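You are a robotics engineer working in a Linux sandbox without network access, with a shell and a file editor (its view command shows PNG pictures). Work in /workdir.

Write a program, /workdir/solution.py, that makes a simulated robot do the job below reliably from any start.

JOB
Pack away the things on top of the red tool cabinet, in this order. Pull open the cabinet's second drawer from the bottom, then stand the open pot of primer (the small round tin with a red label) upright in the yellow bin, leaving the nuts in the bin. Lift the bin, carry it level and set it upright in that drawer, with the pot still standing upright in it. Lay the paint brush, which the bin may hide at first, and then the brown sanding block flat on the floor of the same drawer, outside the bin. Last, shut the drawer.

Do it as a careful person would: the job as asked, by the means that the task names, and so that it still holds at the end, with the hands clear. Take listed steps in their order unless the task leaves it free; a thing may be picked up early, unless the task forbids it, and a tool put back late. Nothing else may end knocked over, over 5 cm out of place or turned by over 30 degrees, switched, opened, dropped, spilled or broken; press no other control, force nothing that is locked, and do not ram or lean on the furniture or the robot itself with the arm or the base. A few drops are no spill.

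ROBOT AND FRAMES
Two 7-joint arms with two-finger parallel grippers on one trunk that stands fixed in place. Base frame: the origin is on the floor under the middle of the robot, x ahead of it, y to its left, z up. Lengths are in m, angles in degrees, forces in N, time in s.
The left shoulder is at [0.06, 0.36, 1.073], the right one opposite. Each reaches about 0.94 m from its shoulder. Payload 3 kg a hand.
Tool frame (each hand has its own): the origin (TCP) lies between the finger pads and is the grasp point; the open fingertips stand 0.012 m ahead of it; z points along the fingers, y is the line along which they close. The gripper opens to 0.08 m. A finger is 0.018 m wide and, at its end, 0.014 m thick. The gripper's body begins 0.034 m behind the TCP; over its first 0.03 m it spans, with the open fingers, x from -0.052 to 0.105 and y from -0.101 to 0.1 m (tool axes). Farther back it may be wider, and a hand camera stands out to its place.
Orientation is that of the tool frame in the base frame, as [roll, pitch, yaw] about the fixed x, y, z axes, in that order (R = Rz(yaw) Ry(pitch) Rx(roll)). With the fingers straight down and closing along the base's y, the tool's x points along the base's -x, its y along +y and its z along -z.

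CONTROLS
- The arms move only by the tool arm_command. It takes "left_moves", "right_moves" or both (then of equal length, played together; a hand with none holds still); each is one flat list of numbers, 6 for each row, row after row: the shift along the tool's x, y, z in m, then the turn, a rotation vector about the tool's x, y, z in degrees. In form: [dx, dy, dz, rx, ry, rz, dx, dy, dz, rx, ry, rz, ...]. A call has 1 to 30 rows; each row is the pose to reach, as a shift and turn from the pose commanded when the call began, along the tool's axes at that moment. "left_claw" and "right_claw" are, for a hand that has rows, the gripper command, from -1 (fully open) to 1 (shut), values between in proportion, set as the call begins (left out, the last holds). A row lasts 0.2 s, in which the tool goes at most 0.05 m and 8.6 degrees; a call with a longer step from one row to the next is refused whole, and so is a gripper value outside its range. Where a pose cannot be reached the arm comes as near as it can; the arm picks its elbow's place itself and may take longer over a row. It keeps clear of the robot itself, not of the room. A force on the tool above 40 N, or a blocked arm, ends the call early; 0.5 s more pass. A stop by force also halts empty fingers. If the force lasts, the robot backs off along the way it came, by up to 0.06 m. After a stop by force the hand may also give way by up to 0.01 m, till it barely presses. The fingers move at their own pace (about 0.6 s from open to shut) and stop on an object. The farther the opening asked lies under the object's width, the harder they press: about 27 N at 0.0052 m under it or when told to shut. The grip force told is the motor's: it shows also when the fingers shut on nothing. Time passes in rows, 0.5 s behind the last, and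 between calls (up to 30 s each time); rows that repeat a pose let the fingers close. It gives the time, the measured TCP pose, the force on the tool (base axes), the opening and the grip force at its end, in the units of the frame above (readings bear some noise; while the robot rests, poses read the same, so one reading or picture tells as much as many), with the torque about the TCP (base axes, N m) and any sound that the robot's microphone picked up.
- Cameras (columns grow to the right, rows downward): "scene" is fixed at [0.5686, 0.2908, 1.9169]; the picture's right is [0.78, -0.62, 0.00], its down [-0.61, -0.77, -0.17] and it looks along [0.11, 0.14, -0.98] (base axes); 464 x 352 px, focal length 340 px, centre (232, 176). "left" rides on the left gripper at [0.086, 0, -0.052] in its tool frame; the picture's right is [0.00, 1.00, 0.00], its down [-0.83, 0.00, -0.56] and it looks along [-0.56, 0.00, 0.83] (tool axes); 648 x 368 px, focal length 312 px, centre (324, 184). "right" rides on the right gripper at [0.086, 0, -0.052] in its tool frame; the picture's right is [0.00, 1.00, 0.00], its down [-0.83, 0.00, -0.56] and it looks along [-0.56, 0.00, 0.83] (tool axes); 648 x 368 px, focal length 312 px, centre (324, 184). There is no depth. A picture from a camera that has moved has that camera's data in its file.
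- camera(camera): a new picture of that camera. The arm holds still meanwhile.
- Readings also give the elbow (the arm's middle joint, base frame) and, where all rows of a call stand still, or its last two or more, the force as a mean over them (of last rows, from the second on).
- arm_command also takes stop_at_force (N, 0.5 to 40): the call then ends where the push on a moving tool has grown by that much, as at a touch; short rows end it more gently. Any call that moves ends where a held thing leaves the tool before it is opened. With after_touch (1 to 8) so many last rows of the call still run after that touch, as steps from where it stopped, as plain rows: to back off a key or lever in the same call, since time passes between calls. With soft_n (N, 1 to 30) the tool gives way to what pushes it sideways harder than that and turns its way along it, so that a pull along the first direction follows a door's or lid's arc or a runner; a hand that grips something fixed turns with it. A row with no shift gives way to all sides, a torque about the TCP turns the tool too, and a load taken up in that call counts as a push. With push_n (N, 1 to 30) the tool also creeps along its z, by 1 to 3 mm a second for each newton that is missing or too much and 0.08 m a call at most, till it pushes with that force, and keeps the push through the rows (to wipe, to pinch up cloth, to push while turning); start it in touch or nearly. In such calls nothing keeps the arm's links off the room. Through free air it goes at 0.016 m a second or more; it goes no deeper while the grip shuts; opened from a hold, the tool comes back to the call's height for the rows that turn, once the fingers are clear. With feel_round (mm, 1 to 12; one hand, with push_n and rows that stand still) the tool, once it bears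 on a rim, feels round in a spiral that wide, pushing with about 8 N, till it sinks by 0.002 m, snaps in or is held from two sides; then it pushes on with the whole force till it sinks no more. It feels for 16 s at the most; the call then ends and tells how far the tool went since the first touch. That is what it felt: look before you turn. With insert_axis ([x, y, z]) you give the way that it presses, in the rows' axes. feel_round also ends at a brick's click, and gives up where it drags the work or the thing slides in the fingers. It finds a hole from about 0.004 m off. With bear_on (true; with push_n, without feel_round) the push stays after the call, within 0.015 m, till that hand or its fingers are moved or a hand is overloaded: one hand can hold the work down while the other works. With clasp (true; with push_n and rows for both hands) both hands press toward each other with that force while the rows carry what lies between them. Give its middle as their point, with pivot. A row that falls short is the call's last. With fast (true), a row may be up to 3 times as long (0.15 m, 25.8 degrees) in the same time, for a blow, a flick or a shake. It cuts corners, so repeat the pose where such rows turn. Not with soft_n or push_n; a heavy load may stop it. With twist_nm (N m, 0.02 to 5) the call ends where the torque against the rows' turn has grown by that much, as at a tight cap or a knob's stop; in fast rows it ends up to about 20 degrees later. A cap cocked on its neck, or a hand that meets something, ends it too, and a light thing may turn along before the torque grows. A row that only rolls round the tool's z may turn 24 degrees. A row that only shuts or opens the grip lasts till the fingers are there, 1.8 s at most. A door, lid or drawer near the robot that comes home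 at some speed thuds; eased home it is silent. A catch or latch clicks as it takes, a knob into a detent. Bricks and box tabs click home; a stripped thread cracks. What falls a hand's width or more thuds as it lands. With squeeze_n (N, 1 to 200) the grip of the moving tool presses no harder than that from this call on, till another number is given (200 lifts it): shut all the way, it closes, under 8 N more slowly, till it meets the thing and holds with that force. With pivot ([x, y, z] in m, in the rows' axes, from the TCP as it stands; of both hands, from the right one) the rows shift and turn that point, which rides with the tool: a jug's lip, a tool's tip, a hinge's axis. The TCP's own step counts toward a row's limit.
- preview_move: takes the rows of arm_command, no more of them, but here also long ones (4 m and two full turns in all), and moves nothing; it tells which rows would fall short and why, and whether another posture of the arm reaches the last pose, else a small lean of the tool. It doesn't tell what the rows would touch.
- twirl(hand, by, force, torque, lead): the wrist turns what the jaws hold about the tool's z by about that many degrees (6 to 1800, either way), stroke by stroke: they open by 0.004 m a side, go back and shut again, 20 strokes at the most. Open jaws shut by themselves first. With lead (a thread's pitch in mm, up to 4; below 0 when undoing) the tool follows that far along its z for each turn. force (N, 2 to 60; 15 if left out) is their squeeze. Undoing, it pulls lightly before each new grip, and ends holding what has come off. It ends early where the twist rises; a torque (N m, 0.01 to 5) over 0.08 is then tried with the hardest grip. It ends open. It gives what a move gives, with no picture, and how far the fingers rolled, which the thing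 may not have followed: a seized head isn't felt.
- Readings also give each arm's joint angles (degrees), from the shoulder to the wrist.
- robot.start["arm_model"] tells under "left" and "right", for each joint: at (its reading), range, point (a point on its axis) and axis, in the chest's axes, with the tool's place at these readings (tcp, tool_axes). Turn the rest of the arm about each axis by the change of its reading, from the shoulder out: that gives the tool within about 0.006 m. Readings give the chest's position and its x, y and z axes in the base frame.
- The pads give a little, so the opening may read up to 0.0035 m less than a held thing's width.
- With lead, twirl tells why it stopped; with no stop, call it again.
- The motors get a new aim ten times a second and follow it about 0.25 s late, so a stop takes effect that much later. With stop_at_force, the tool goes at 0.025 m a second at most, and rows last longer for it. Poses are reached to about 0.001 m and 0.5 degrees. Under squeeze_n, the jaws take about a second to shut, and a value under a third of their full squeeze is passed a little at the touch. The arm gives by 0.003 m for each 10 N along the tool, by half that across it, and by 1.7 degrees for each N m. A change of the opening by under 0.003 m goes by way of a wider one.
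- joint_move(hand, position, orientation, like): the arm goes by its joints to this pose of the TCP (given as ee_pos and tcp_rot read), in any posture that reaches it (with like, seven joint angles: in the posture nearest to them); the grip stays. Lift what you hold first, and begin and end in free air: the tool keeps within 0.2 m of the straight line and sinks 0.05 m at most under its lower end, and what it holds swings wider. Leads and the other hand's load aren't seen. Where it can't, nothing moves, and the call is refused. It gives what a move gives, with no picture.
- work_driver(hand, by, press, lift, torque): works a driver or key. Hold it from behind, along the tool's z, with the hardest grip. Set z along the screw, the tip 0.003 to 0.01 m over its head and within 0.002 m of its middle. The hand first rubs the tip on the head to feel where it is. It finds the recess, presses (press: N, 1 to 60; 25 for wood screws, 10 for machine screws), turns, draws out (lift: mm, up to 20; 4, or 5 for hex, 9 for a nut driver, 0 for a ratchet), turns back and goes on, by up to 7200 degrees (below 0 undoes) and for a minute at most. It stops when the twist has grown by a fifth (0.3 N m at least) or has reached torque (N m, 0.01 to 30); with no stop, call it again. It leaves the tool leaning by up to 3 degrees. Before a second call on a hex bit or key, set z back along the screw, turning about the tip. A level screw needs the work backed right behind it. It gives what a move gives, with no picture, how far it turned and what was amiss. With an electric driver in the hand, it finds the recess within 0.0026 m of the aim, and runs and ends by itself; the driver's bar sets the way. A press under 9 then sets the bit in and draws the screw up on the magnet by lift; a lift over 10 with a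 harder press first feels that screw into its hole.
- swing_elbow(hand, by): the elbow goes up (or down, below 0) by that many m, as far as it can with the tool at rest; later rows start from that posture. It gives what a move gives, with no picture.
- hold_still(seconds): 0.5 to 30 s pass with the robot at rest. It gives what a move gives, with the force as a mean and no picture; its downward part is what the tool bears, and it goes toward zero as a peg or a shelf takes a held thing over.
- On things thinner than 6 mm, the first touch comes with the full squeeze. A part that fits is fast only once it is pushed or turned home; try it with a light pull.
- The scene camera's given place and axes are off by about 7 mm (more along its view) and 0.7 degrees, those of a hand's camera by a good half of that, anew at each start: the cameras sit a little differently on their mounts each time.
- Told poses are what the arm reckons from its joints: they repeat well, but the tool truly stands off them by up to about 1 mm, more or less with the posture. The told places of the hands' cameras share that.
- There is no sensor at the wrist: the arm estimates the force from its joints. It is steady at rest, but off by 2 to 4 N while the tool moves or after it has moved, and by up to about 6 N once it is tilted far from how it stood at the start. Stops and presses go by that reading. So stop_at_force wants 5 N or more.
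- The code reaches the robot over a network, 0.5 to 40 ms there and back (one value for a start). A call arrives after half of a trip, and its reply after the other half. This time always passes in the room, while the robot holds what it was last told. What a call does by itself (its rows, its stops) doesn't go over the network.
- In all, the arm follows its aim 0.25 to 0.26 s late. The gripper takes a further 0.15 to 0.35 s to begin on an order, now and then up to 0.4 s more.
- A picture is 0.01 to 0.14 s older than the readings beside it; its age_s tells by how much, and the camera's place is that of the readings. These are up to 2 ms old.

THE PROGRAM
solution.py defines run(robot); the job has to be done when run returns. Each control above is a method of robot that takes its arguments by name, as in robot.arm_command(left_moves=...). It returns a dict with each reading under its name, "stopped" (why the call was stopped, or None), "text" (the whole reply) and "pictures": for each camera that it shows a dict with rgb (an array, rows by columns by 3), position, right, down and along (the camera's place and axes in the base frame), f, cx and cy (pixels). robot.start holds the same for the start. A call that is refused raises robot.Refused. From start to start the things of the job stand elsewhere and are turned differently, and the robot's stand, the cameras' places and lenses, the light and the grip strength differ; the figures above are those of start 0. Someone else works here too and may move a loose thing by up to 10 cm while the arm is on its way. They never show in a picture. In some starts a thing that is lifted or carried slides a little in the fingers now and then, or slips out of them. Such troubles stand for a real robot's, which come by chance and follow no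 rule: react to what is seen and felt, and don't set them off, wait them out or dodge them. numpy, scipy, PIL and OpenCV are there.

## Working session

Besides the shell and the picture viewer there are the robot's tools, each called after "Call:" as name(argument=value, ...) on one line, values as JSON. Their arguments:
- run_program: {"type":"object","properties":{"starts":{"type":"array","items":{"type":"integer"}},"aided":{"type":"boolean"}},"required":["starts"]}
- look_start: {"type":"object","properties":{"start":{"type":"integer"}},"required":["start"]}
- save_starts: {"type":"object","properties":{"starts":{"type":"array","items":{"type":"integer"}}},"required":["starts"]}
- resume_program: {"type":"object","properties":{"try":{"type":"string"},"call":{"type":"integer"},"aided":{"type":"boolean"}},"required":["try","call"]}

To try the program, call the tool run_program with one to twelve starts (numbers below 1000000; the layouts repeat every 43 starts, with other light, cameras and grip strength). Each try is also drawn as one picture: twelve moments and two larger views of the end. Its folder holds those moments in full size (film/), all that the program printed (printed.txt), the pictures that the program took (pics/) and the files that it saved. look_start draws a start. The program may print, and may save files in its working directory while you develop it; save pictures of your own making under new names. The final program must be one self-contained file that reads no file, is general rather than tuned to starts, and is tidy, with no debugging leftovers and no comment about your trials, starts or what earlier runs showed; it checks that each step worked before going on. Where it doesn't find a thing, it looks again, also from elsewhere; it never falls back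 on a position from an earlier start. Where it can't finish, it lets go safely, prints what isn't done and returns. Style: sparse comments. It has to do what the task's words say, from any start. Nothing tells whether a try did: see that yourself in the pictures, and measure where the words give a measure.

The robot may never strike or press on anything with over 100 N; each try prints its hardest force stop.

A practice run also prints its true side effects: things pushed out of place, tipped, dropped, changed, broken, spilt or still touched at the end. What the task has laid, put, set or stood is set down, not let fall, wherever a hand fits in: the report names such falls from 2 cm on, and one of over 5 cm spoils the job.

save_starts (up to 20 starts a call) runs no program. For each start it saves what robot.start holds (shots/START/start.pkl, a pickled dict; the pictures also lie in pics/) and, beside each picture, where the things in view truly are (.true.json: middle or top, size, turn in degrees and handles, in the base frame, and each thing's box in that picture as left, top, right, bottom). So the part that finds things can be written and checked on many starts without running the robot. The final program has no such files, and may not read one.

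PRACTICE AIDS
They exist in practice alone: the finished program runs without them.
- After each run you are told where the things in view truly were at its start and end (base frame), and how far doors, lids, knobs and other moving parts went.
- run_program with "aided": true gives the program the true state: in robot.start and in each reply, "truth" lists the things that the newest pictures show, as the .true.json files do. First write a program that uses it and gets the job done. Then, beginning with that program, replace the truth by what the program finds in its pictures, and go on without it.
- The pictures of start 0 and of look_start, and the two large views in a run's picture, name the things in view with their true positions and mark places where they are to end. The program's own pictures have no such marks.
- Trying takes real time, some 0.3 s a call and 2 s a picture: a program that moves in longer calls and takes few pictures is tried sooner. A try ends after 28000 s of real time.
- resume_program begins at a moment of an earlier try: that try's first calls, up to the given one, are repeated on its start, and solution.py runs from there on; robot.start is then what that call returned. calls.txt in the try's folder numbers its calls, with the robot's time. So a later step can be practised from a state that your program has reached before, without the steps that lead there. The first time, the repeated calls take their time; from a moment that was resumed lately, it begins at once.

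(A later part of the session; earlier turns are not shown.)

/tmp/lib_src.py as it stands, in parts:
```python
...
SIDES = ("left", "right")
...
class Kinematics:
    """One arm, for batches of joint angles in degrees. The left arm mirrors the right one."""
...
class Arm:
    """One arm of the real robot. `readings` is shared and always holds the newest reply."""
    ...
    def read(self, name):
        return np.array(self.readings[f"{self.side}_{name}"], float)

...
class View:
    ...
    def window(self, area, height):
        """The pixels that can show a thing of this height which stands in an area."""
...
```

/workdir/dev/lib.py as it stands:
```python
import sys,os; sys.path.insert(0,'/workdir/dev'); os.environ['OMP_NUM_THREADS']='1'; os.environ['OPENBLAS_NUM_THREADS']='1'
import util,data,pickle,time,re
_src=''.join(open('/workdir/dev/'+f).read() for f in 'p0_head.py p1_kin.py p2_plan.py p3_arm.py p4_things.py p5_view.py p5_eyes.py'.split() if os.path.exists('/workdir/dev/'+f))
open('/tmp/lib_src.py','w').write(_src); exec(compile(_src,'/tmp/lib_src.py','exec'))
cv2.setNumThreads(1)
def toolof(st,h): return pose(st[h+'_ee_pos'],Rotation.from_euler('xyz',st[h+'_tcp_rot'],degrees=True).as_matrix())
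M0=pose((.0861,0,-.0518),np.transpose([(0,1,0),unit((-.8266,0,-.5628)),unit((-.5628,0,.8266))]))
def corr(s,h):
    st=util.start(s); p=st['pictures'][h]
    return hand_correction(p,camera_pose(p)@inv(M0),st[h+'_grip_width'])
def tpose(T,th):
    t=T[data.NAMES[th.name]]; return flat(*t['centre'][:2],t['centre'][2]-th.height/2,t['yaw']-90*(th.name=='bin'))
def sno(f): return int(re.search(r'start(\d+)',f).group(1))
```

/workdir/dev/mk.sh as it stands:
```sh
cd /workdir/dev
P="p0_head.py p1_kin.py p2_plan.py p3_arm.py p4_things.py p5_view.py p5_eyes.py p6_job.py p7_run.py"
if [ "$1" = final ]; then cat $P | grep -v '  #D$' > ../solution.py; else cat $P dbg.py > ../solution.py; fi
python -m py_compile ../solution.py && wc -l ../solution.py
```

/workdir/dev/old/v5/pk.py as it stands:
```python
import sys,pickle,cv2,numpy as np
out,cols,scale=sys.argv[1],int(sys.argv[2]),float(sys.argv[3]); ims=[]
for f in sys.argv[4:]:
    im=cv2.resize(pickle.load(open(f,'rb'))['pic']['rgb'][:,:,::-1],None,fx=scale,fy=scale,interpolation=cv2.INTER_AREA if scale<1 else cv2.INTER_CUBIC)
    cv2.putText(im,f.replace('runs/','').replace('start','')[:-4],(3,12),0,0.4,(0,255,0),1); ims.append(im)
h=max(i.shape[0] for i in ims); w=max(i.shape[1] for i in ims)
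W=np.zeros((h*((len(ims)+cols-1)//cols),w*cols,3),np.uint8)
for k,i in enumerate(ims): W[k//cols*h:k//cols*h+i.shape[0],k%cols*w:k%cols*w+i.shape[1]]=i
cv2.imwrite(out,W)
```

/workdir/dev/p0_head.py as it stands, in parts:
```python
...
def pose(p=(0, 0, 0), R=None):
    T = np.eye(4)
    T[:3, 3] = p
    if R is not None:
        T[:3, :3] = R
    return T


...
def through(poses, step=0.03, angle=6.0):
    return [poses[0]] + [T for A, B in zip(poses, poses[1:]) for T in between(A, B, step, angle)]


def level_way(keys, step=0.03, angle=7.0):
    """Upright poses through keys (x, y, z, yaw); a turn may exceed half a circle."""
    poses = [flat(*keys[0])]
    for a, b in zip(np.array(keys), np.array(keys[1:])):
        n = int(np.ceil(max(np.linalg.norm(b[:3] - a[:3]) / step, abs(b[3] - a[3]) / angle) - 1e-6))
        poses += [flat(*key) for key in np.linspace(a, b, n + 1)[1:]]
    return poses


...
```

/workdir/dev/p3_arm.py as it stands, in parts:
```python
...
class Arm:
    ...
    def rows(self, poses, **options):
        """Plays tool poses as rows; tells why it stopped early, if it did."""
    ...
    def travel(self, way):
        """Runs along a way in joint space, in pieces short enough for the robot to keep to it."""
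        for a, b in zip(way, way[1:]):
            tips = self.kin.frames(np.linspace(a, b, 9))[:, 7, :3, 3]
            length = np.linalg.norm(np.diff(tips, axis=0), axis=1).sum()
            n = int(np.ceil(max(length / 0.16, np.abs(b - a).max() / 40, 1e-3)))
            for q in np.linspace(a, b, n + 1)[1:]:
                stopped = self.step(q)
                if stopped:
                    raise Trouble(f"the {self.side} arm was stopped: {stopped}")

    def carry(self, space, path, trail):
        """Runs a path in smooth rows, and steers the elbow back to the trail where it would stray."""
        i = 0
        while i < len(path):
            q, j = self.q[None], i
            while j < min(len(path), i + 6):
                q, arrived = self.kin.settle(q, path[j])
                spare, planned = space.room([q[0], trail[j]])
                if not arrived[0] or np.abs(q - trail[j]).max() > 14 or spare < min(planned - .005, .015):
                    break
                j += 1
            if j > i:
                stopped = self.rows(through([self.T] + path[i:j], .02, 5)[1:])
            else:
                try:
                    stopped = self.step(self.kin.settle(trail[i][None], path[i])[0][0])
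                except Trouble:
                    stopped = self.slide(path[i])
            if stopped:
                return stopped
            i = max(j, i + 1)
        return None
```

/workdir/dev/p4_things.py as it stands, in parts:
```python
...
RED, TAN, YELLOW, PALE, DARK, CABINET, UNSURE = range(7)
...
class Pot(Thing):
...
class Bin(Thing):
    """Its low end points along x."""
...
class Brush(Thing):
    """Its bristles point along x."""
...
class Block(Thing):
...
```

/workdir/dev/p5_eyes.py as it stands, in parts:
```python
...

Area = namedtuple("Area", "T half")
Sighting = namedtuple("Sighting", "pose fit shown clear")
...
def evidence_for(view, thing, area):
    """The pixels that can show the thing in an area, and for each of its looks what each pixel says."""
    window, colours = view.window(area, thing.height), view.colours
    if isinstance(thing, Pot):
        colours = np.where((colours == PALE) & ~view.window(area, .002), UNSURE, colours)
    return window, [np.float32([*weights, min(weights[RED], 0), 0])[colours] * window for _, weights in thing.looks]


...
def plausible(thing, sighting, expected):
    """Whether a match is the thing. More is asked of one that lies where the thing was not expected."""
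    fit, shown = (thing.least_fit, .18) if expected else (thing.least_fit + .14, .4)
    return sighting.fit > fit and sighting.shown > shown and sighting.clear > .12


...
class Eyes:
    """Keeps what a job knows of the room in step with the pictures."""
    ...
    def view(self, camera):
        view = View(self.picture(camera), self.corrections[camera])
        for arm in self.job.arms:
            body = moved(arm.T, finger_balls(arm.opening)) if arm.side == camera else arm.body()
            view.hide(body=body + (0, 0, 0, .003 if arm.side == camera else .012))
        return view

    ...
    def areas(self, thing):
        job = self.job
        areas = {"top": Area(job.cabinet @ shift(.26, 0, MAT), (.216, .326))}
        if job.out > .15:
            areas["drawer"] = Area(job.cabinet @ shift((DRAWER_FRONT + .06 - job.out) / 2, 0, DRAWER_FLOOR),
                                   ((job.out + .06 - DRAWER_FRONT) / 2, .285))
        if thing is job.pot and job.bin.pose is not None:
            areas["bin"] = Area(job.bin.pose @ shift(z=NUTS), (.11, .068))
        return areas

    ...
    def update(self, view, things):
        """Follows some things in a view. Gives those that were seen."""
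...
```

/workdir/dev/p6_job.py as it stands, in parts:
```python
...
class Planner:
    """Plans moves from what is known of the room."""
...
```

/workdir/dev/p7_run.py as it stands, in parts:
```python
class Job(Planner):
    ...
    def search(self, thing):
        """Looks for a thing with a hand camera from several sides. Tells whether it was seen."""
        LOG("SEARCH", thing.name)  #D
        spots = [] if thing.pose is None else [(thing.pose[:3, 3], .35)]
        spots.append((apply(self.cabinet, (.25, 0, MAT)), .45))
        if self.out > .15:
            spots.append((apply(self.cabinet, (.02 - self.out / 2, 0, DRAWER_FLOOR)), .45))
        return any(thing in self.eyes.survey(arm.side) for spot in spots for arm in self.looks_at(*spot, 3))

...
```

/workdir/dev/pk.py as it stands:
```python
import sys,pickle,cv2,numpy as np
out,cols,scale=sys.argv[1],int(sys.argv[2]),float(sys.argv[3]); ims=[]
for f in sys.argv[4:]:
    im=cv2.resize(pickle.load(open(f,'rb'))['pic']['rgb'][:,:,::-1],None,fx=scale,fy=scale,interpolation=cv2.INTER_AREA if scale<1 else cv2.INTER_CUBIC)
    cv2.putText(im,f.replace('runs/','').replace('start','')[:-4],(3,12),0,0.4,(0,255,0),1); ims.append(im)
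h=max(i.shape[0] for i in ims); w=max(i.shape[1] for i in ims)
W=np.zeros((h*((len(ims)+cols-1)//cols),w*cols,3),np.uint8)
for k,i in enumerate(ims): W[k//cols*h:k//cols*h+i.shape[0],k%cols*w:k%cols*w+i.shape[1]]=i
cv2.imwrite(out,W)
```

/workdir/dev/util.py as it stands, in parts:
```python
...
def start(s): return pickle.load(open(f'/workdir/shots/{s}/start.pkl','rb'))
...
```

```bash
cd /workdir; awk '/PLAN sanding/{c++} c>=1' runs/027_start36/log.txt | grep -v " joint " | sed -E 's/ q\[[^]]*\]//' | cut -c1-200 | sed -n 4,14p; echo; awk '/PLAN brush/{c++} c>=1' runs/029_start78/log.txt | sed -E 's/ q\[[^]]*\]//' | cut -c1-200 | sed -n 8,32p; ls runs | head -30 | tr '\n' ' '; grep -c . runs/02[0-5]*/printed.txt; grep -h -E "left the tool" runs/0[01]*/printed.txt runs/02[0-5]*/*.txt | cut -c1-200
```

```text
SEE #226 l block+ n1.00/0.97 0mm -0d
  #227 402.8 l arm_c moves=2 stop_at_force=8 p[0.815, 0.475, 1.042] F[0.5, 1.3, 0.9] T[0.0, -0.06, -0.04] w0.08 0.1 
  #228 406.1 l arm_c moves=4 stop_at_force=8 p[0.828, 0.47, 0.976] F[1.1, 0.4, -0.1] T[0.09, 0.15, -0.16] w0.08 0.2 
  #229 407.9 l arm_c moves=4 claw=1.0 p[0.828, 0.469, 0.977] F[1.3, 0.5, 0.3] T[0.08, 0.18, -0.17] w0.0616 29.4 
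  #230 409.4 l arm_c moves=5 p[0.828, 0.47, 0.997] F[0.7, -0.3, -0.9] T[0.23, -0.03, 0.03] w0.0614 28.3 
HELD lifted sanding block [0.828, 0.47, 0.981] tilt 0 slid [ 3. -0. 14.] w 0.0614 pot tilt 0
  #232 412.6 l arm_c moves=12 p[0.722, 0.432, 1.016] F[1.5, -0.2, -0.7] T[0.06, 0.23, -0.15] w0.0614 28.5 
  #233 414.5 l arm_c moves=12 p[0.671, 0.415, 1.017] F[0.7, 1.1, -0.7] T[-0.1, -0.07, -0.17] w0.0 22.6 STOP row 8: the held thing left the tool
HELD advance sanding block [0.711, 0.429, 0.975] tilt 0 slid [12. 42. 39.] w 0.0 pot tilt 0
  #235 416.5 l arm_c moves=4 claw=-1.0 p[0.671, 0.414, 1.017] F[1.2, 1.6, -0.4] T[-0.1, -0.04, -0.17] w0.0796 0.2 
  #236 417.7 l arm_c moves=3 p[0.668, 0.426, 1.076] F[1.2, -0.5, 0.6] T[0.24, 0.08, -0.13] w0.0796 0.1 

  #285 508.4 l joint dq 1.1 p[0.841, 0.194, 1.048] F[-0.4, 2.1, -0.7] T[-0.23, -0.31, 0.05] w0.0795 0.0 
SEE #286 s pot+ n0.84/0.48/0.23 15mm 0d WRONG | bin+ n0.80/0.65 2mm 0d | brush+ n0.99/0.47 8mm -2d | block+ n0.95/0.86 10mm -2d
SEE #287 l brush+ n0.97/0.95 1mm -1d
  #288 511.8 l arm_c moves=4 claw=-0.62 p[0.84, 0.194, 1.049] F[0.0, 1.9, -0.7] T[-0.18, -0.29, 0.03] w0.0645 0.0 
  #289 513.1 l arm_c moves=2 stop_at_force=8 p[0.836, 0.187, 1.031] F[1.0, 0.9, -0.8] T[-0.13, -0.21, 0.01] w0.0645 0.0 
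  #290 516.4 l arm_c moves=4 stop_at_force=8 p[0.834, 0.148, 0.976] F[0.2, 0.3, -0.7] T[-0.03, -0.21, 0.16] w0.0645 0.0 
  #291 518.1 l arm_c moves=4 claw=1.0 p[0.834, 0.148, 0.975] F[-0.5, 0.8, -1.2] T[-0.08, -0.26, 0.01] w0.0304 28.7 
  #292 519.6 l arm_c moves=5 p[0.833, 0.148, 0.996] F[-0.3, 1.0, -2.4] T[-0.25, -0.35, -0.04] w0.0304 29.0 
HELD lifted brush [0.838, 0.222, 0.99] tilt 0 slid [ 1. -1. -0.] w 0.0304 pot tilt 0
  #294 521.9 l arm_c moves=8 p[0.739, 0.156, 1.017] F[0.3, 1.0, -2.0] T[-0.17, -0.19, 0.05] w0.0304 28.4 
  #295 523.3 l joint dq 0.6 p[0.715, 0.16, 1.016] F[0.2, 0.5, -1.8] T[-0.05, -0.17, 0.02] w0.0304 28.5 
  #296 524.6 l arm_c moves=4 p[0.668, 0.169, 1.016] F[1.7, 0.7, -2.4] T[-0.16, 0.04, -0.14] w0.0304 29.2 
  #297 525.8 l joint dq 1.4 p[0.646, 0.176, 1.017] F[0.6, 0.3, -2.2] T[-0.12, -0.14, -0.02] w0.0304 28.8 
  #298 528.0 l arm_c moves=8 p[0.567, 0.206, 1.015] F[1.6, -0.3, -2.8] T[0.09, 0.14, 0.04] w0.0304 29.6 
  #299 530.9 l arm_c moves=12 p[0.477, 0.256, 1.016] F[1.0, -1.0, -0.9] T[0.21, 0.02, -0.09] w0.0304 29.0 
  #300 533.9 l arm_c moves=12 p[0.421, 0.288, 1.015] F[1.7, -1.3, -1.0] T[0.3, 0.11, 0.2] w0.0304 29.0 
  #301 536.8 l arm_c moves=12 p[0.422, 0.287, 0.932] F[0.7, -0.5, 0.4] T[0.04, 0.1, 0.17] w0.0304 29.1 
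  #302 539.8 l arm_c moves=12 p[0.458, 0.26, 0.764] F[1.1, 0.7, 0.1] T[-0.03, 0.11, 0.28] w0.0 0.1  heard: thud
  #303 540.8 l arm_c moves=10 p[0.461, 0.257, 0.751] F[1.9, 1.6, -1.3] T[0.01, 0.1, 0.19] w0.0 22.7 STOP row 3: the held thing left the tool
HELD advance brush [0.399, 0.218, 0.374] tilt 0 slid [-216.    0.  300.] w 0.0 pot tilt 0
  #305 542.8 l arm_c moves=4 claw=-0.38 p[0.462, 0.256, 0.75] F[1.2, 0.7, -0.1] T[0.05, 0.1, 0.1] w0.0547 0.0 
  #306 543.9 l arm_c moves=3 p[0.431, 0.238, 0.799] F[1.7, 0.4, -0.6] T[0.13, 0.06, 0.06] w0.0547 0.0 
  #307 545.4 l joint dq 2.7 p[0.5, 0.285, 0.956] F[0.9, -0.4, -0.5] T[0.21, 0.09, 0.28] w0.0547 0.0 
  #308 546.8 l joint dq 0.7 p[0.461, 0.344, 1.079] F[2.4, -0.3, -1.1] T[0.18, 0.16, 0.26] w0.0547 0.0 
  #309 548.1 l joint dq 1.0 p[0.36, 0.357, 1.152] F[0.9, 0.2, -0.2] T[0.01, 0.18, 0.11] w0.0547 0.0 
002_start1 005_start4 006_start4 007_start4 008_start4 009_start4 010_start36 011_start36 012_start17 013_start17 014_start6 015_start0 016_start36 017_start36 018_start0 018_start14 018_start2 018_start23 018_start27 018_start8 019_start14 020_start14 021_start14 022_start14 023_start14 024_start14 025_start14 026_start0 026_start8 027_start14 runs/020_start14/printed.txt:0
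runs/021_start14/printed.txt:0
runs/022_start14/printed.txt:0
runs/023_start14/printed.txt:0
runs/024_start14/printed.txt:0
runs/025_start14/printed.txt:0
  #139 216.7 l arm_c moves=16 p[0.361, 0.371, 0.684] F[-0.3, 0.1, 0.5] T[0.21, -0.12, -0.16] w0.0 20.3 q[-30, 35, 16, 148, 39, 28, 10] stopped in row 12 (left hand): the held thing left the tool; the 
  #163 232.8 l arm_c moves=5 p[0.818, 0.618, 0.995] F[0.0, -0.3, -1.4] T[-0.05, -0.18, 0.06] w0.0 16.3 q[-16, 54, -10, 50, 20, 74, 107] stopped in row 5 (left hand): the held thing left the tool; the 
  #170 247.0 l arm_c moves=20 p[0.49, 0.29, 1.1] F[-0.2, -1.4, 0.5] T[0.17, 0.0, -0.1] w0.0 25.1 q[12, -23, -1, 139, -5, 61, -39] stopped in row 8 (left hand): the held thing left the tool; the comman
  #189 275.4 l arm_c moves=20 p[0.512, -0.033, 1.104] F[-0.3, -0.6, -0.8] T[-0.07, -0.12, 0.07] w0.0 27.7 q[28, 5, 14, 108, -4, 63, -54] stopped in row 13 (left hand): the held thing left the tool; th
  #210 314.9 l arm_c moves=20 p[0.731, 0.374, 1.122] F[-0.1, 0.4, 1.3] T[-0.06, 0.03, 0.02] w0.0 25.4 q[2, 19, -7, 88, 15, 71, -81] stopped in row 20 (left hand): the held thing left the tool; the com
  #232 367.3 l arm_c moves=20 p[0.581, 0.275, 1.009] F[-0.4, -1.3, 1.5] T[0.07, -0.02, 0.14] w0.0 24.8 q[8, 1, 2, 127, 0, 52, -36] stopped in row 20 (left hand): the held thing left the tool; the comm
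stopped in row 1 (left hand): the held thing left the tool; the commanded pose is now the measured one
```

```bash
cd /workdir; for f in $(grep -l -E "left the tool" runs/0[01]*/*.txt runs/02[0-5]*/*.txt); do echo "== $f"; grep -E "^PLAN|left the tool|claw=1" $f | grep -B2 "left the tool" | sed -E 's/ q\[[^]]*\]//; s/ T\[[^]]*\]//' | cut -c1-140; done; tail -15 /tmp/fake_all.txt | cut -c1-70
```

```text
== runs/017_start36/printed.txt
PLAN brush left cost 2.26 grasp [0.035 0.    0.017] tilt 36 place [-0.225  0.09   0.366] 60 (0.035, 0.02, 0.0, 0.0) 49 cpu 14
  #129 198.1 l arm_c moves=4 claw=1.0 p[0.905, 0.22, 0.977] F[-0.8, 0.6, 0.7] w0.0504 29.3 
  #139 216.7 l arm_c moves=16 p[0.361, 0.371, 0.684] F[-0.3, 0.1, 0.5] w0.0 20.3 stopped in row 12 (left hand): the held thing left the tool
== runs/018_start0/printed.txt
PLAN brush left cost 1.25 grasp [0.035 0.    0.016] tilt 12 place [-0.165  0.01   0.366] 180 (0.06, 0.02, 0.0, 0.0) 52 cpu 20
  #161 230.5 l arm_c moves=4 claw=1.0 p[0.817, 0.618, 0.975] F[-0.1, -1.1, 1.3] w0.0505 27.0 
  #163 232.8 l arm_c moves=5 p[0.818, 0.618, 0.995] F[0.0, -0.3, -1.4] w0.0 16.3 stopped in row 5 (left hand): the held thing left the tool;
== runs/018_start14/printed.txt
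PLAN bin left cost 0.64 grasp [0.    0.07  0.105] tilt -0 place [-0.165 -0.19   0.366] -0 (0.035, 0.02, 0.0, 0.0) 48 cpu 18
  #166 243.5 l arm_c moves=4 claw=1.0 p[0.51, 0.34, 1.064] F[-1.1, -0.2, 0.1] w0.0029 36.2 
  #170 247.0 l arm_c moves=20 p[0.49, 0.29, 1.1] F[-0.2, -1.4, 0.5] w0.0 25.1 stopped in row 8 (left hand): the held thing left the tool; th
PLAN bin left cost 0.64 grasp [0.    0.07  0.105] tilt -0 place [-0.165 -0.19   0.366] -0 (0.035, 0.02, 0.0, 0.0) 48 cpu 19
  #184 266.2 l arm_c moves=4 claw=1.0 p[0.497, 0.343, 1.064] F[0.7, 0.6, 0.5] w0.003 35.0 
  #189 275.4 l arm_c moves=20 p[0.512, -0.033, 1.104] F[-0.3, -0.6, -0.8] w0.0 27.7 stopped in row 13 (left hand): the held thing left the t
PLAN brush left cost 4.00 grasp [0.035 0.    0.016] tilt -12 place [-0.227  0.17   0.366] 60 (0.145, 0.02, -360.0, 0.0) 60 cpu 30
  #206 308.8 l arm_c moves=4 claw=1.0 p[0.861, 0.45, 0.975] F[-1.1, -0.3, 1.2] w0.0504 36.3 
  #210 314.9 l arm_c moves=20 p[0.731, 0.374, 1.122] F[-0.1, 0.4, 1.3] w0.0 25.4 stopped in row 20 (left hand): the held thing left the tool
PLAN brush left cost 2.97 grasp [0.035 0.    0.014] tilt -0 place [-0.227  0.17   0.366] -60 (0.035, 0.02, 0.0, 0.0) 49 cpu 52
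  #228 360.2 l arm_c moves=4 claw=1.0 p[0.814, 0.424, 0.973] F[-0.4, 0.6, 0.6] w0.0504 36.1 
  #232 367.3 l arm_c moves=20 p[0.581, 0.275, 1.009] F[-0.4, -1.3, 1.5] w0.0 24.8 stopped in row 20 (left hand): the held thing left the too
== runs/020_start14/log.txt
stopped in row 1 (left hand): the held thing left the tool; the commanded pose is now the measured one
28: ok calls 306 clock 399 cpu 170 room -0.007 plans 4 drags 1 short 0
29: ok calls 282 clock 364 cpu 59 room 0.005 plans 5 drags 0 short 0 o
30: ok calls 296 clock 380 cpu 62 room -0.006 plans 5 drags 0 short 0 
31: ok calls 276 clock 367 cpu 52 room 0.005 plans 4 drags 0 short 0 o
32: ok calls 279 clock 363 cpu 55 room 0.001 plans 4 drags 1 short 0 o
33: ok calls 293 clock 380 cpu 45 room 0.003 plans 5 drags 0 short 0 o
34: ok calls 283 clock 372 cpu 65 room 0.007 plans 6 drags 0 short 0 o
35: ok calls 360 clock 460 cpu 117 room -0.009 plans 7 drags 1 short 0
36: ok calls 256 clock 338 cpu 43 room 0.003 plans 4 drags 0 short 0 o
37: ok calls 257 clock 343 cpu 46 room 0.005 plans 4 drags 0 short 0 o
38: ok calls 329 clock 422 cpu 74 room 0.008 plans 6 drags 2 short 0 o
39: ok calls 280 clock 370 cpu 65 room -0.003 plans 4 drags 1 short 0 
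40: ok calls 311 clock 405 cpu 77 room 0.005 plans 5 drags 1 short 0 o
41: ok calls 310 clock 398 cpu 35 room 0.005 plans 5 drags 1 short 0 o
42: ok calls 288 clock 371 cpu 59 room 0.005 plans 5 drags 0 short 0 o
```

```bash
cd /workdir; grep -E "^SEE|SEARCH|^PLAN" runs/029_start84/log.txt | awk '/PLAN bin/{c++} c>=1' | cut -c1-110 | awk -F'|' '{print $1}'; python dev/pk.py dev/v.png 2 1.4 runs/029_start84/d{247,279}_scene.pkl runs/029_start84/d297_left.pkl $(ls runs/029_start84/d3*_left.pkl | head -1)
```

```text
PLAN bin left cost 0.67 grasp [0.    0.07  0.102] tilt -0 place [-0.165 -0.19   0.366] -0 (0.04, 0.02, 0.0, 0.
SEE #112 s pot-  0mm 0d 
SEE #113 l bin+ n0.83/0.33 3mm 0d
SEE #147 s pot+ n0.85/0.38/0.18 9mm 0d 
SEE #148 s pot+ n0.85/0.38/0.18 10mm 0d 
SEE #155 l brush+ n0.98/0.90 2mm -0d
SEE #166 s pot+ n0.85/0.38/0.18 10mm 0d 
PLAN sanding block left cost 1.33 grasp [0.    0.    0.015] tilt -0 place [0.14 0.   0.96] 0 (0.04, 0.02, 0.0,
SEE #172 s pot+ n0.77/0.32/0.18 10mm 0d 
SEE #173 l block+ n1.00/0.97 1mm 0d
SEE #182 s brush+ n1.00/0.77 1mm 1d
SEE #183 l brush-  1mm 1d
SEE #195 s pot+ n0.86/0.39/0.18 10mm 0d 
PLAN brush left cost 2.28 grasp [-0.075  0.     0.016] tilt 24 place [-0.225  0.09   0.366] -120 (0.04, 0.02, 
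SEE #202 s pot+ n0.83/0.36/0.17 10mm 0d 
SEE #203 l brush+ n0.97/0.84 1mm 0d
SEE #219 s pot+ n0.88/0.40/0.18 10mm 0d 
SEE #220 l pot-  10mm 0d 
SEE #240 s pot+ n0.85/0.37/0.19 10mm 0d 
SEE #241 s pot+ n0.85/0.37/0.19 10mm 0d 
PLAN sanding block right cost 1.02 grasp [0.    0.    0.026] tilt -0 place [-0.135  0.01   0.366] -0 (0.04, 0.
SEE #247 s pot- d0.65/0.38/0.07 LOST 
SEE #248 r block+ n0.99/0.97 1mm 0d
SEE #260 s bin- n0.82/0.01 4mm -0d 
SEE #261 r bin- n0.85/0.16 4mm -0d 
SEE #278 s pot- d0.65/0.38/0.07 d0.85/0.40/0.18 LOST 
SEE #279 s pot- d0.65/0.38/0.07 d0.83/0.37/0.19 LOST 
SEARCH pot
SEE #285 r pot-  LOST 
SEE #288 r pot-  LOST 
SEE #297 l pot- d0.94/0.38/0.15 d0.93/0.39/0.15 LOST 
SEE #305 l pot+ d1.00/0.94/0.19 d1.00/0.93/0.22 3mm 0d 
```

View /workdir/dev/v.png

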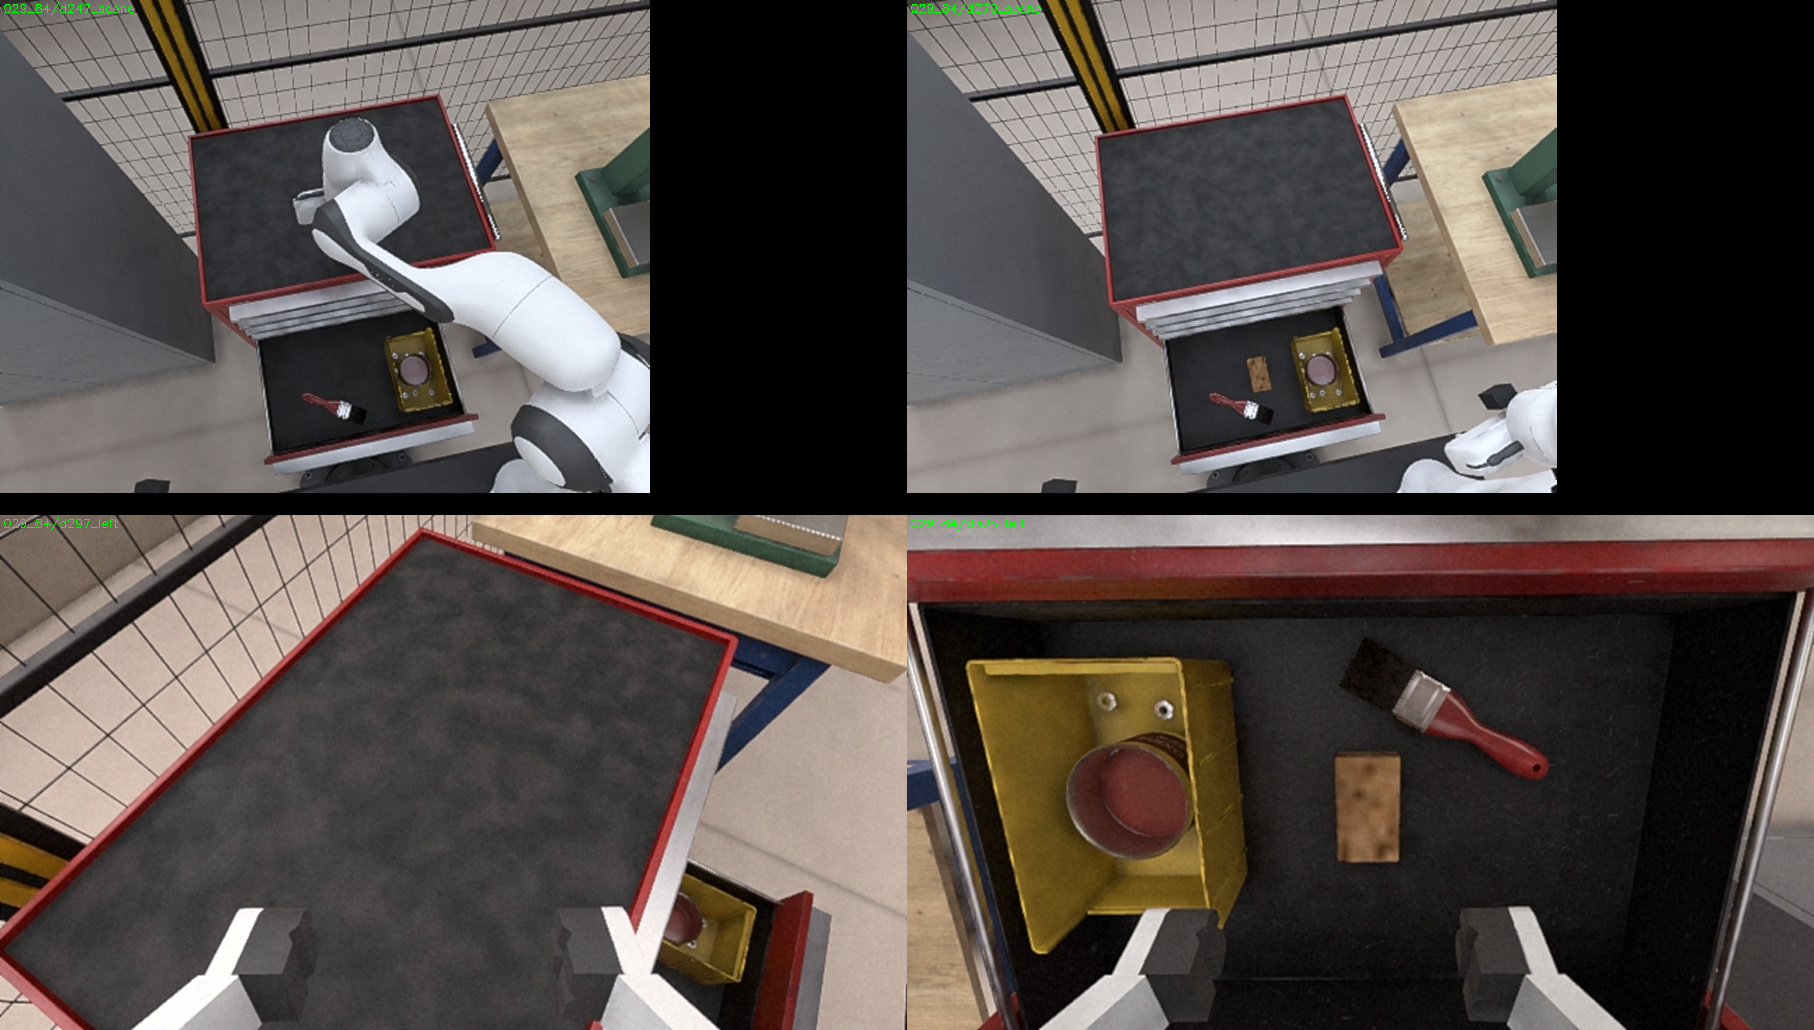

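```bash
cd /workdir/dev; cat > r1.py <<'E'
from lib import *
import glob
from multiprocessing import Pool
exec(open('p6_job.py').read())
NAMES=data.NAMES
class A:
    def __init__(s,side,rd,kin): s.side,s.readings,s.kin=side,rd,kin
for n in ('read','q','T','opening','riding','body'): setattr(A,n,Arm.__dict__[n])
KIN={h:Kinematics(h,util.start(0)) for h in SIDES}
LOGS=[]
def SIGHT(th,found): LOGS.extend((th.name,n,s) for n,s in found)
def CHECK(*a): pass
def setup(f):
    d=pickle.load(open(f,'rb'))
    if d['cab'] is None: return None,None,None
    job=Planner([A(h,d['rd'],KIN[h]) for h in SIDES],[Pot(),Bin(),Brush(),Block()]); job.cabinet=d['cab']; job.out=d['out']
    for t in job.things: t.pose,t.error=d['belief'][t.name]
    e=Eyes.__new__(Eyes); e.job=job; e.corrections={d['cam']:d['corr']}; e.picture=lambda c:d['pic']
    return d,job,e
def one(f):
    d,job,e=setup(f)
    if d is None or 'primer pot' not in d['truth'] or job.bin.pose is None: return
    P=tpose(d['truth'],job.pot); B=tpose(d['truth'],job.bin)
    if np.linalg.norm((P-B)[:3,3])>.04 or np.linalg.norm((B-job.bin.pose)[:3,3])>.03 or 'primer pot' not in d['seen']: return
    if job.pot.pose is None: job.pot.pose=P
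    LOGS.clear(); seen=e.update(e.view(d['cam']),[job.bin,job.pot])
    s=[s for n,k,s in LOGS if n=='pot' and k=='near']
    if not s: return
    s=s[0]
    return f,d['cam'],B[2,3]<.5,job.pot in seen,job.pot.pose is None,s.fit,s.shown,s.clear,None if s.pose is None else np.linalg.norm((s.pose-P)[:2,3])
if __name__=='__main__':
    F=sorted(glob.glob('/workdir/runs/02[6-9]*/d*.pkl'))
    with Pool(2) as p: R=[r for r in p.map(one,F) if r]
    for cam,low in itertools.product(('scene','hand'),(False,True)):
        S=[r for r in R if (r[1]=='scene')==(cam=='scene') and r[2]==low]; G=[r for r in S if r[3]]
        if G: print(cam,low,len(S),'seen',len(G),'lost',sum(r[4] for r in S),*[np.percentile([r[i] for r in G],[0,10,50,90,100]).round(3) for i in (5,6,7,8)])
    print([(r[0][14:],)+tuple(np.round(r[5:8],2).tolist()) for r in R if not r[3] and (r[6]>.25 or r[4])])
E
time python r1.py
python - <<'E'
def sub(f,a,b):
    s=open(f).read(); assert s.count(a)==1,(f,a,s.count(a)); open(f,'w').write(s.replace(a,b))
sub('p5_eyes.py','Area = namedtuple("Area", "T half")','Area = namedtuple("Area", "T half ground", defaults=[DARK])')
sub('p5_eyes.py','''        colours = np.where((colours == PALE) & ~view.window(area, .002), UNSURE, colours)
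''','''        glare = (colours == PALE) | (colours == DARK) & (area.ground != DARK)
        colours = np.where(glare, np.where(view.window(area, .002), PALE, UNSURE), colours)
''')
sub('p5_eyes.py','(.11, .068))','(.11, .068), YELLOW)')
E
python r1.py
```

```text
multiprocessing.pool.RemoteTraceback: 
"""
Traceback (most recent call last):
  File "/workdir/dev/r1.py", line 26, in one
    LOGS.clear(); seen=e.update(e.view(d['cam']),[job.bin,job.pot])
                       ~~~~~~~~^^^^^^^^^^^^^^^^^^^^^^^^^^^^^^^^^^^^
  File "/tmp/lib_src.py", line 1106, in update
    if thing in things and self.follow(view, thing):
                           ~~~~~~~~~~~^^^^^^^^^^^^^
  File "/tmp/lib_src.py", line 1081, in follow
    sighting = None if thing.pose is None else self.recognise(view, thing)
                                               ~~~~~~~~~~~~~~^^^^^^^^^^^^^
  File "/tmp/lib_src.py", line 1070, in recognise
    SIGHT(thing, [("near", sighting)])  #D
    ^^^^^
NameError: name 'SIGHT' is not defined. Did you mean: 'SIGN'?
"""

The above exception was the direct cause of the following exception:

Traceback (most recent call last):
  File "/workdir/dev/r1.py", line 33, in <module>
    with Pool(2) as p: R=[r for r in p.map(one,F) if r]
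                                     ~~~~~^^^^^^^
NameError: name 'SIGHT' is not defined

real	0m2.658s
user	0m3.681s
sys	0m0.427s
multiprocessing.pool.RemoteTraceback: 
"""
Traceback (most recent call last):
  File "/workdir/dev/r1.py", line 26, in one
    LOGS.clear(); seen=e.update(e.view(d['cam']),[job.bin,job.pot])
                       ~~~~~~~~^^^^^^^^^^^^^^^^^^^^^^^^^^^^^^^^^^^^
  File "/tmp/lib_src.py", line 1107, in update
    if thing in things and self.follow(view, thing):
                           ~~~~~~~~~~~^^^^^^^^^^^^^
  File "/tmp/lib_src.py", line 1082, in follow
    sighting = None if thing.pose is None else self.recognise(view, thing)
                                               ~~~~~~~~~~~~~~^^^^^^^^^^^^^
  File "/tmp/lib_src.py", line 1071, in recognise
    SIGHT(thing, [("near", sighting)])  #D
    ^^^^^
NameError: name 'SIGHT' is not defined. Did you mean: 'SIGN'?
"""

The above exception was the direct cause of the following exception:

Traceback (most recent call last):
  File "/workdir/dev/r1.py", line 33, in <module>
    with Pool(2) as p: R=[r for r in p.map(one,F) if r]
                                     ~~~~~^^^^^^^
NameError: name 'SIGHT' is not defined
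```

```bash
cd /workdir/dev; sed -i "s#^from lib import \*#exec(open('/workdir/dev/lib.py').read())#" r1.py; cp p5_eyes.py /tmp/p5_new.py; cp old/v5/p5_eyes.py p5_eyes.py; python r1.py 2>&1 | tail -6; cp /tmp/p5_new.py p5_eyes.py; python r1.py 2>&1 | tail -6
```

```text
scene False 36 seen 27 lost 0 [0.94  0.952 0.969 0.985 0.988] [0.387 0.673 0.813 0.863 0.889] [0.166 0.274 0.304 0.386 0.415] [0.    0.001 0.003 0.005 0.005]
scene True 136 seen 116 lost 1 [0.713 0.761 0.856 0.973 0.983] [0.288 0.324 0.43  0.739 0.744] [0.121 0.141 0.176 0.225 0.232] [0.001 0.002 0.009 0.014 0.016]
hand False 12 seen 12 lost 0 [0.97  0.971 0.977 0.983 0.987] [0.792 0.797 0.868 0.921 0.926] [0.391 0.398 0.426 0.447 0.456] [0.    0.001 0.002 0.003 0.003]
hand True 61 seen 4 lost 0 [0.937 0.948 0.984 0.995 0.995] [0.376 0.445 0.683 0.88  0.931] [0.137 0.142 0.189 0.24  0.247] [0.002 0.002 0.003 0.005 0.006]
[('026_start8/d200_scene.pkl', 0.63, 0.26, 0.17), ('029_start72/d250_left.pkl', 0.91, 0.31, 0.09), ('029_start72/d294_scene.pkl', 0.94, 0.53, 0.11), ('029_start78/d355_left.pkl', 0.99, 0.53, 0.11), ('029_start84/d247_scene.pkl', 0, 0, 0), ('029_start85/d194_scene.pkl', 0.63, 0.27, 0.16), ('029_start85/d234_scene.pkl', 0.64, 0.28, 0.16)]
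scene False 36 seen 28 lost 0 [0.946 0.954 0.98  0.997 0.999] [0.18  0.68  0.81  0.856 0.894] [0.134 0.27  0.304 0.382 0.415] [0.    0.001 0.003 0.005 0.005]
scene True 136 seen 120 lost 0 [0.821 0.841 0.957 0.991 0.997] [0.431 0.444 0.505 0.769 0.782] [0.121 0.141 0.176 0.224 0.232] [0.002 0.002 0.009 0.014 0.016]
hand False 12 seen 12 lost 0 [0.981 0.984 0.987 0.994 0.998] [0.806 0.807 0.877 0.923 0.932] [0.379 0.399 0.426 0.447 0.455] [0.    0.001 0.002 0.003 0.003]
hand True 61 seen 4 lost 0 [0.992 0.994 0.998 1.    1.   ] [0.417 0.474 0.685 0.881 0.932] [0.137 0.142 0.189 0.24  0.247] [0.002 0.002 0.003 0.005 0.006]
[('029_start72/d250_left.pkl', 1.0, 0.31, 0.09), ('029_start72/d294_scene.pkl', 0.94, 0.54, 0.11), ('029_start78/d355_left.pkl', 1.0, 0.53, 0.11)]
```

```bash
cd /workdir/dev; cat > ed.py <<'E'
def sub(f,a,b):
    s=open('/workdir/dev/'+f).read(); assert s.count(a)==1,(f,a,s.count(a)); open('/workdir/dev/'+f,'w').write(s.replace(a,b))
def cut(f,a,b,new):
    s=open('/workdir/dev/'+f).read(); assert s.count(a)==1,(f,a,s.count(a)); i=s.index(a); j=s.index(b,i) if b else len(s); open('/workdir/dev/'+f,'w').write(s[:i]+new+s[j:])
E
python - <<'E'
from ed import *
sub('p5_eyes.py','''    fit, shown = (thing.least_fit, .18) if expected else (thing.least_fit + .14, .4)
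    return sighting.fit > fit and sighting.shown > shown and sighting.clear > .12''','''    least = (thing.least_fit, .18, .085) if expected else (thing.least_fit + .14, .4, .12)
    return np.greater(sighting[1:], least).all()''')
sub('p0_head.py','''def level_way(''','''def eased(poses):
    """Rows along some poses that gather and lose speed gently."""
    way = through(poses, .005, .9)
    t = np.linspace(0, 1, 2 + len(way) // 5)[1:]
    return [way[round(k)] for k in (len(way) - 1) * t * t * (3 - 2 * t)]


def bends(path, i):
    """Whether a path turns a corner at one of its poses."""
    if not 0 < i < len(path) - 1:
        return False
    before, after = (path[i] - path[i - 1])[:3, 3], (path[i + 1] - path[i])[:3, 3]
    return before @ after < .75 * np.linalg.norm(before) * np.linalg.norm(after)


def level_way(''')
sub('p3_arm.py','''            while j < min(len(path), i + 6):
''','''            while j < min(len(path), i + 10) and (j == i or not bends(path, j - 1)):
''')
sub('p3_arm.py','self.rows(through([self.T] + path[i:j], .02, 5)[1:])','self.rows(eased([self.T] + path[i:j]))')
sub('p7_run.py','''        spots = [] if thing.pose is None else [(thing.pose[:3, 3], .35)]
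''','''        hints = (thing, self.bin) if thing is self.pot else (thing,)
        spots = [(t.pose[:3, 3], .35) for t in hints if t.pose is not None][:1]
''')
E
bash mk.sh; python fake.py 3 13; grep -E "arm_c|joint" /tmp/fake_3.txt | awk '/claw=1.0/{c++} c==5' | cut -c1-80 | head -20
```

```text
1952 ../solution.py
3: ok calls 217 clock 278 cpu 52 room 0.001 plans 4 drags 0 short 0 outs ['0.160', '0.369', '0.000'] replans 0 failed 0 depth ['0.065', '0.102'] end 0.000
13: ok calls 212 clock 275 cpu 61 room 0.003 plans 4 drags 0 short 0 outs ['0.160', '0.369', '0.000'] replans 0 failed 0 depth ['0.057', '0.102'] end 0.000
  #87 119.3 l arm_c moves=4 claw=1.0 p[0.728, 0.586, 1.062] F[0.0, 0.0, 0.0] T[0
  #88 120.8 l arm_c moves=5 p[0.728, 0.586, 1.082] F[0.0, 0.0, 0.0] T[0.0, 0.0, 
  #89 123.9 l arm_c moves=13 p[0.606, 0.337, 1.102] F[0.0, 0.0, 0.0] T[0.0, 0.0,
  #90 125.4 l arm_c moves=5 p[0.571, 0.246, 1.102] F[0.0, 0.0, 0.0] T[0.0, 0.0, 
  #91 128.5 l arm_c moves=13 p[0.549, 0.236, 0.822] F[0.0, 0.0, 0.0] T[0.0, 0.0,
  #92 130.4 l arm_c moves=7 p[0.54, 0.228, 0.682] F[0.0, 0.0, 0.0] T[0.0, 0.0, 0
  #93 132.7 l arm_c moves=9 p[0.54, 0.228, 0.498] F[0.0, 0.0, 0.0] T[0.0, 0.0, 0
  #94 135.0 l arm_c moves=9 stop_at_force=12.56 p[0.54, 0.228, 0.465] F[0.0, 0.0
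  #95 136.3 l arm_c moves=4 claw=0.3 p[0.54, 0.228, 0.465] F[0.0, 0.0, 0.0] T[0.
  #96 137.4 l arm_c moves=3 p[0.537, 0.231, 0.525] F[0.0, 0.0, 0.0] T[0.0, 0.0, 
  #97 138.7 l joint dq 0.0 p[0.59, 0.23, 0.633] F[0.0, 0.0, 0.0] T[0.0, 0.0, 0.0
  #98 140.0 l joint dq 0.0 p[0.616, 0.239, 0.746] F[0.0, 0.0, 0.0] T[0.0, 0.0, 0
  #99 141.3 l joint dq 0.0 p[0.614, 0.254, 0.857] F[0.0, 0.0, 0.0] T[0.0, 0.0, 0
  #100 142.6 l joint dq 0.0 p[0.614, 0.254, 0.857] F[0.0, 0.0, 0.0] T[0.0, 0.0, 
  #101 143.9 l joint dq 0.0 p[0.567, 0.285, 1.002] F[0.0, 0.0, 0.0] T[0.0, 0.0, 
  #102 145.2 l joint dq 0.0 p[0.478, 0.317, 1.112] F[0.0, 0.0, 0.0] T[0.0, 0.0, 
  #103 146.5 l joint dq 0.0 p[0.364, 0.343, 1.179] F[0.0, 0.0, 0.0] T[0.0, 0.0, 
  #104 147.8 l joint dq 0.0 p[0.243, 0.36, 1.2] F[0.0, 0.0, 0.0] T[0.0, 0.0, 0.0
  #105 149.1 l arm_c moves=4 claw=-1.0 p[0.243, 0.36, 1.2] F[0.0, 0.0, 0.0] T[0.
  #106 150.4 l joint dq 0.0 p[0.358, 0.386, 1.274] F[0.0, 0.0, 0.0] T[0.0, 0.0, 
```

```bash
cd /workdir/dev; python - <<'E'
from ed import *
sub('p3_arm.py','np.abs(b - a).max() / 40, 1e-3)))','np.abs(b - a).max() / 40) - .01))')
E
bash mk.sh
```

```text
1952 ../solution.py
```

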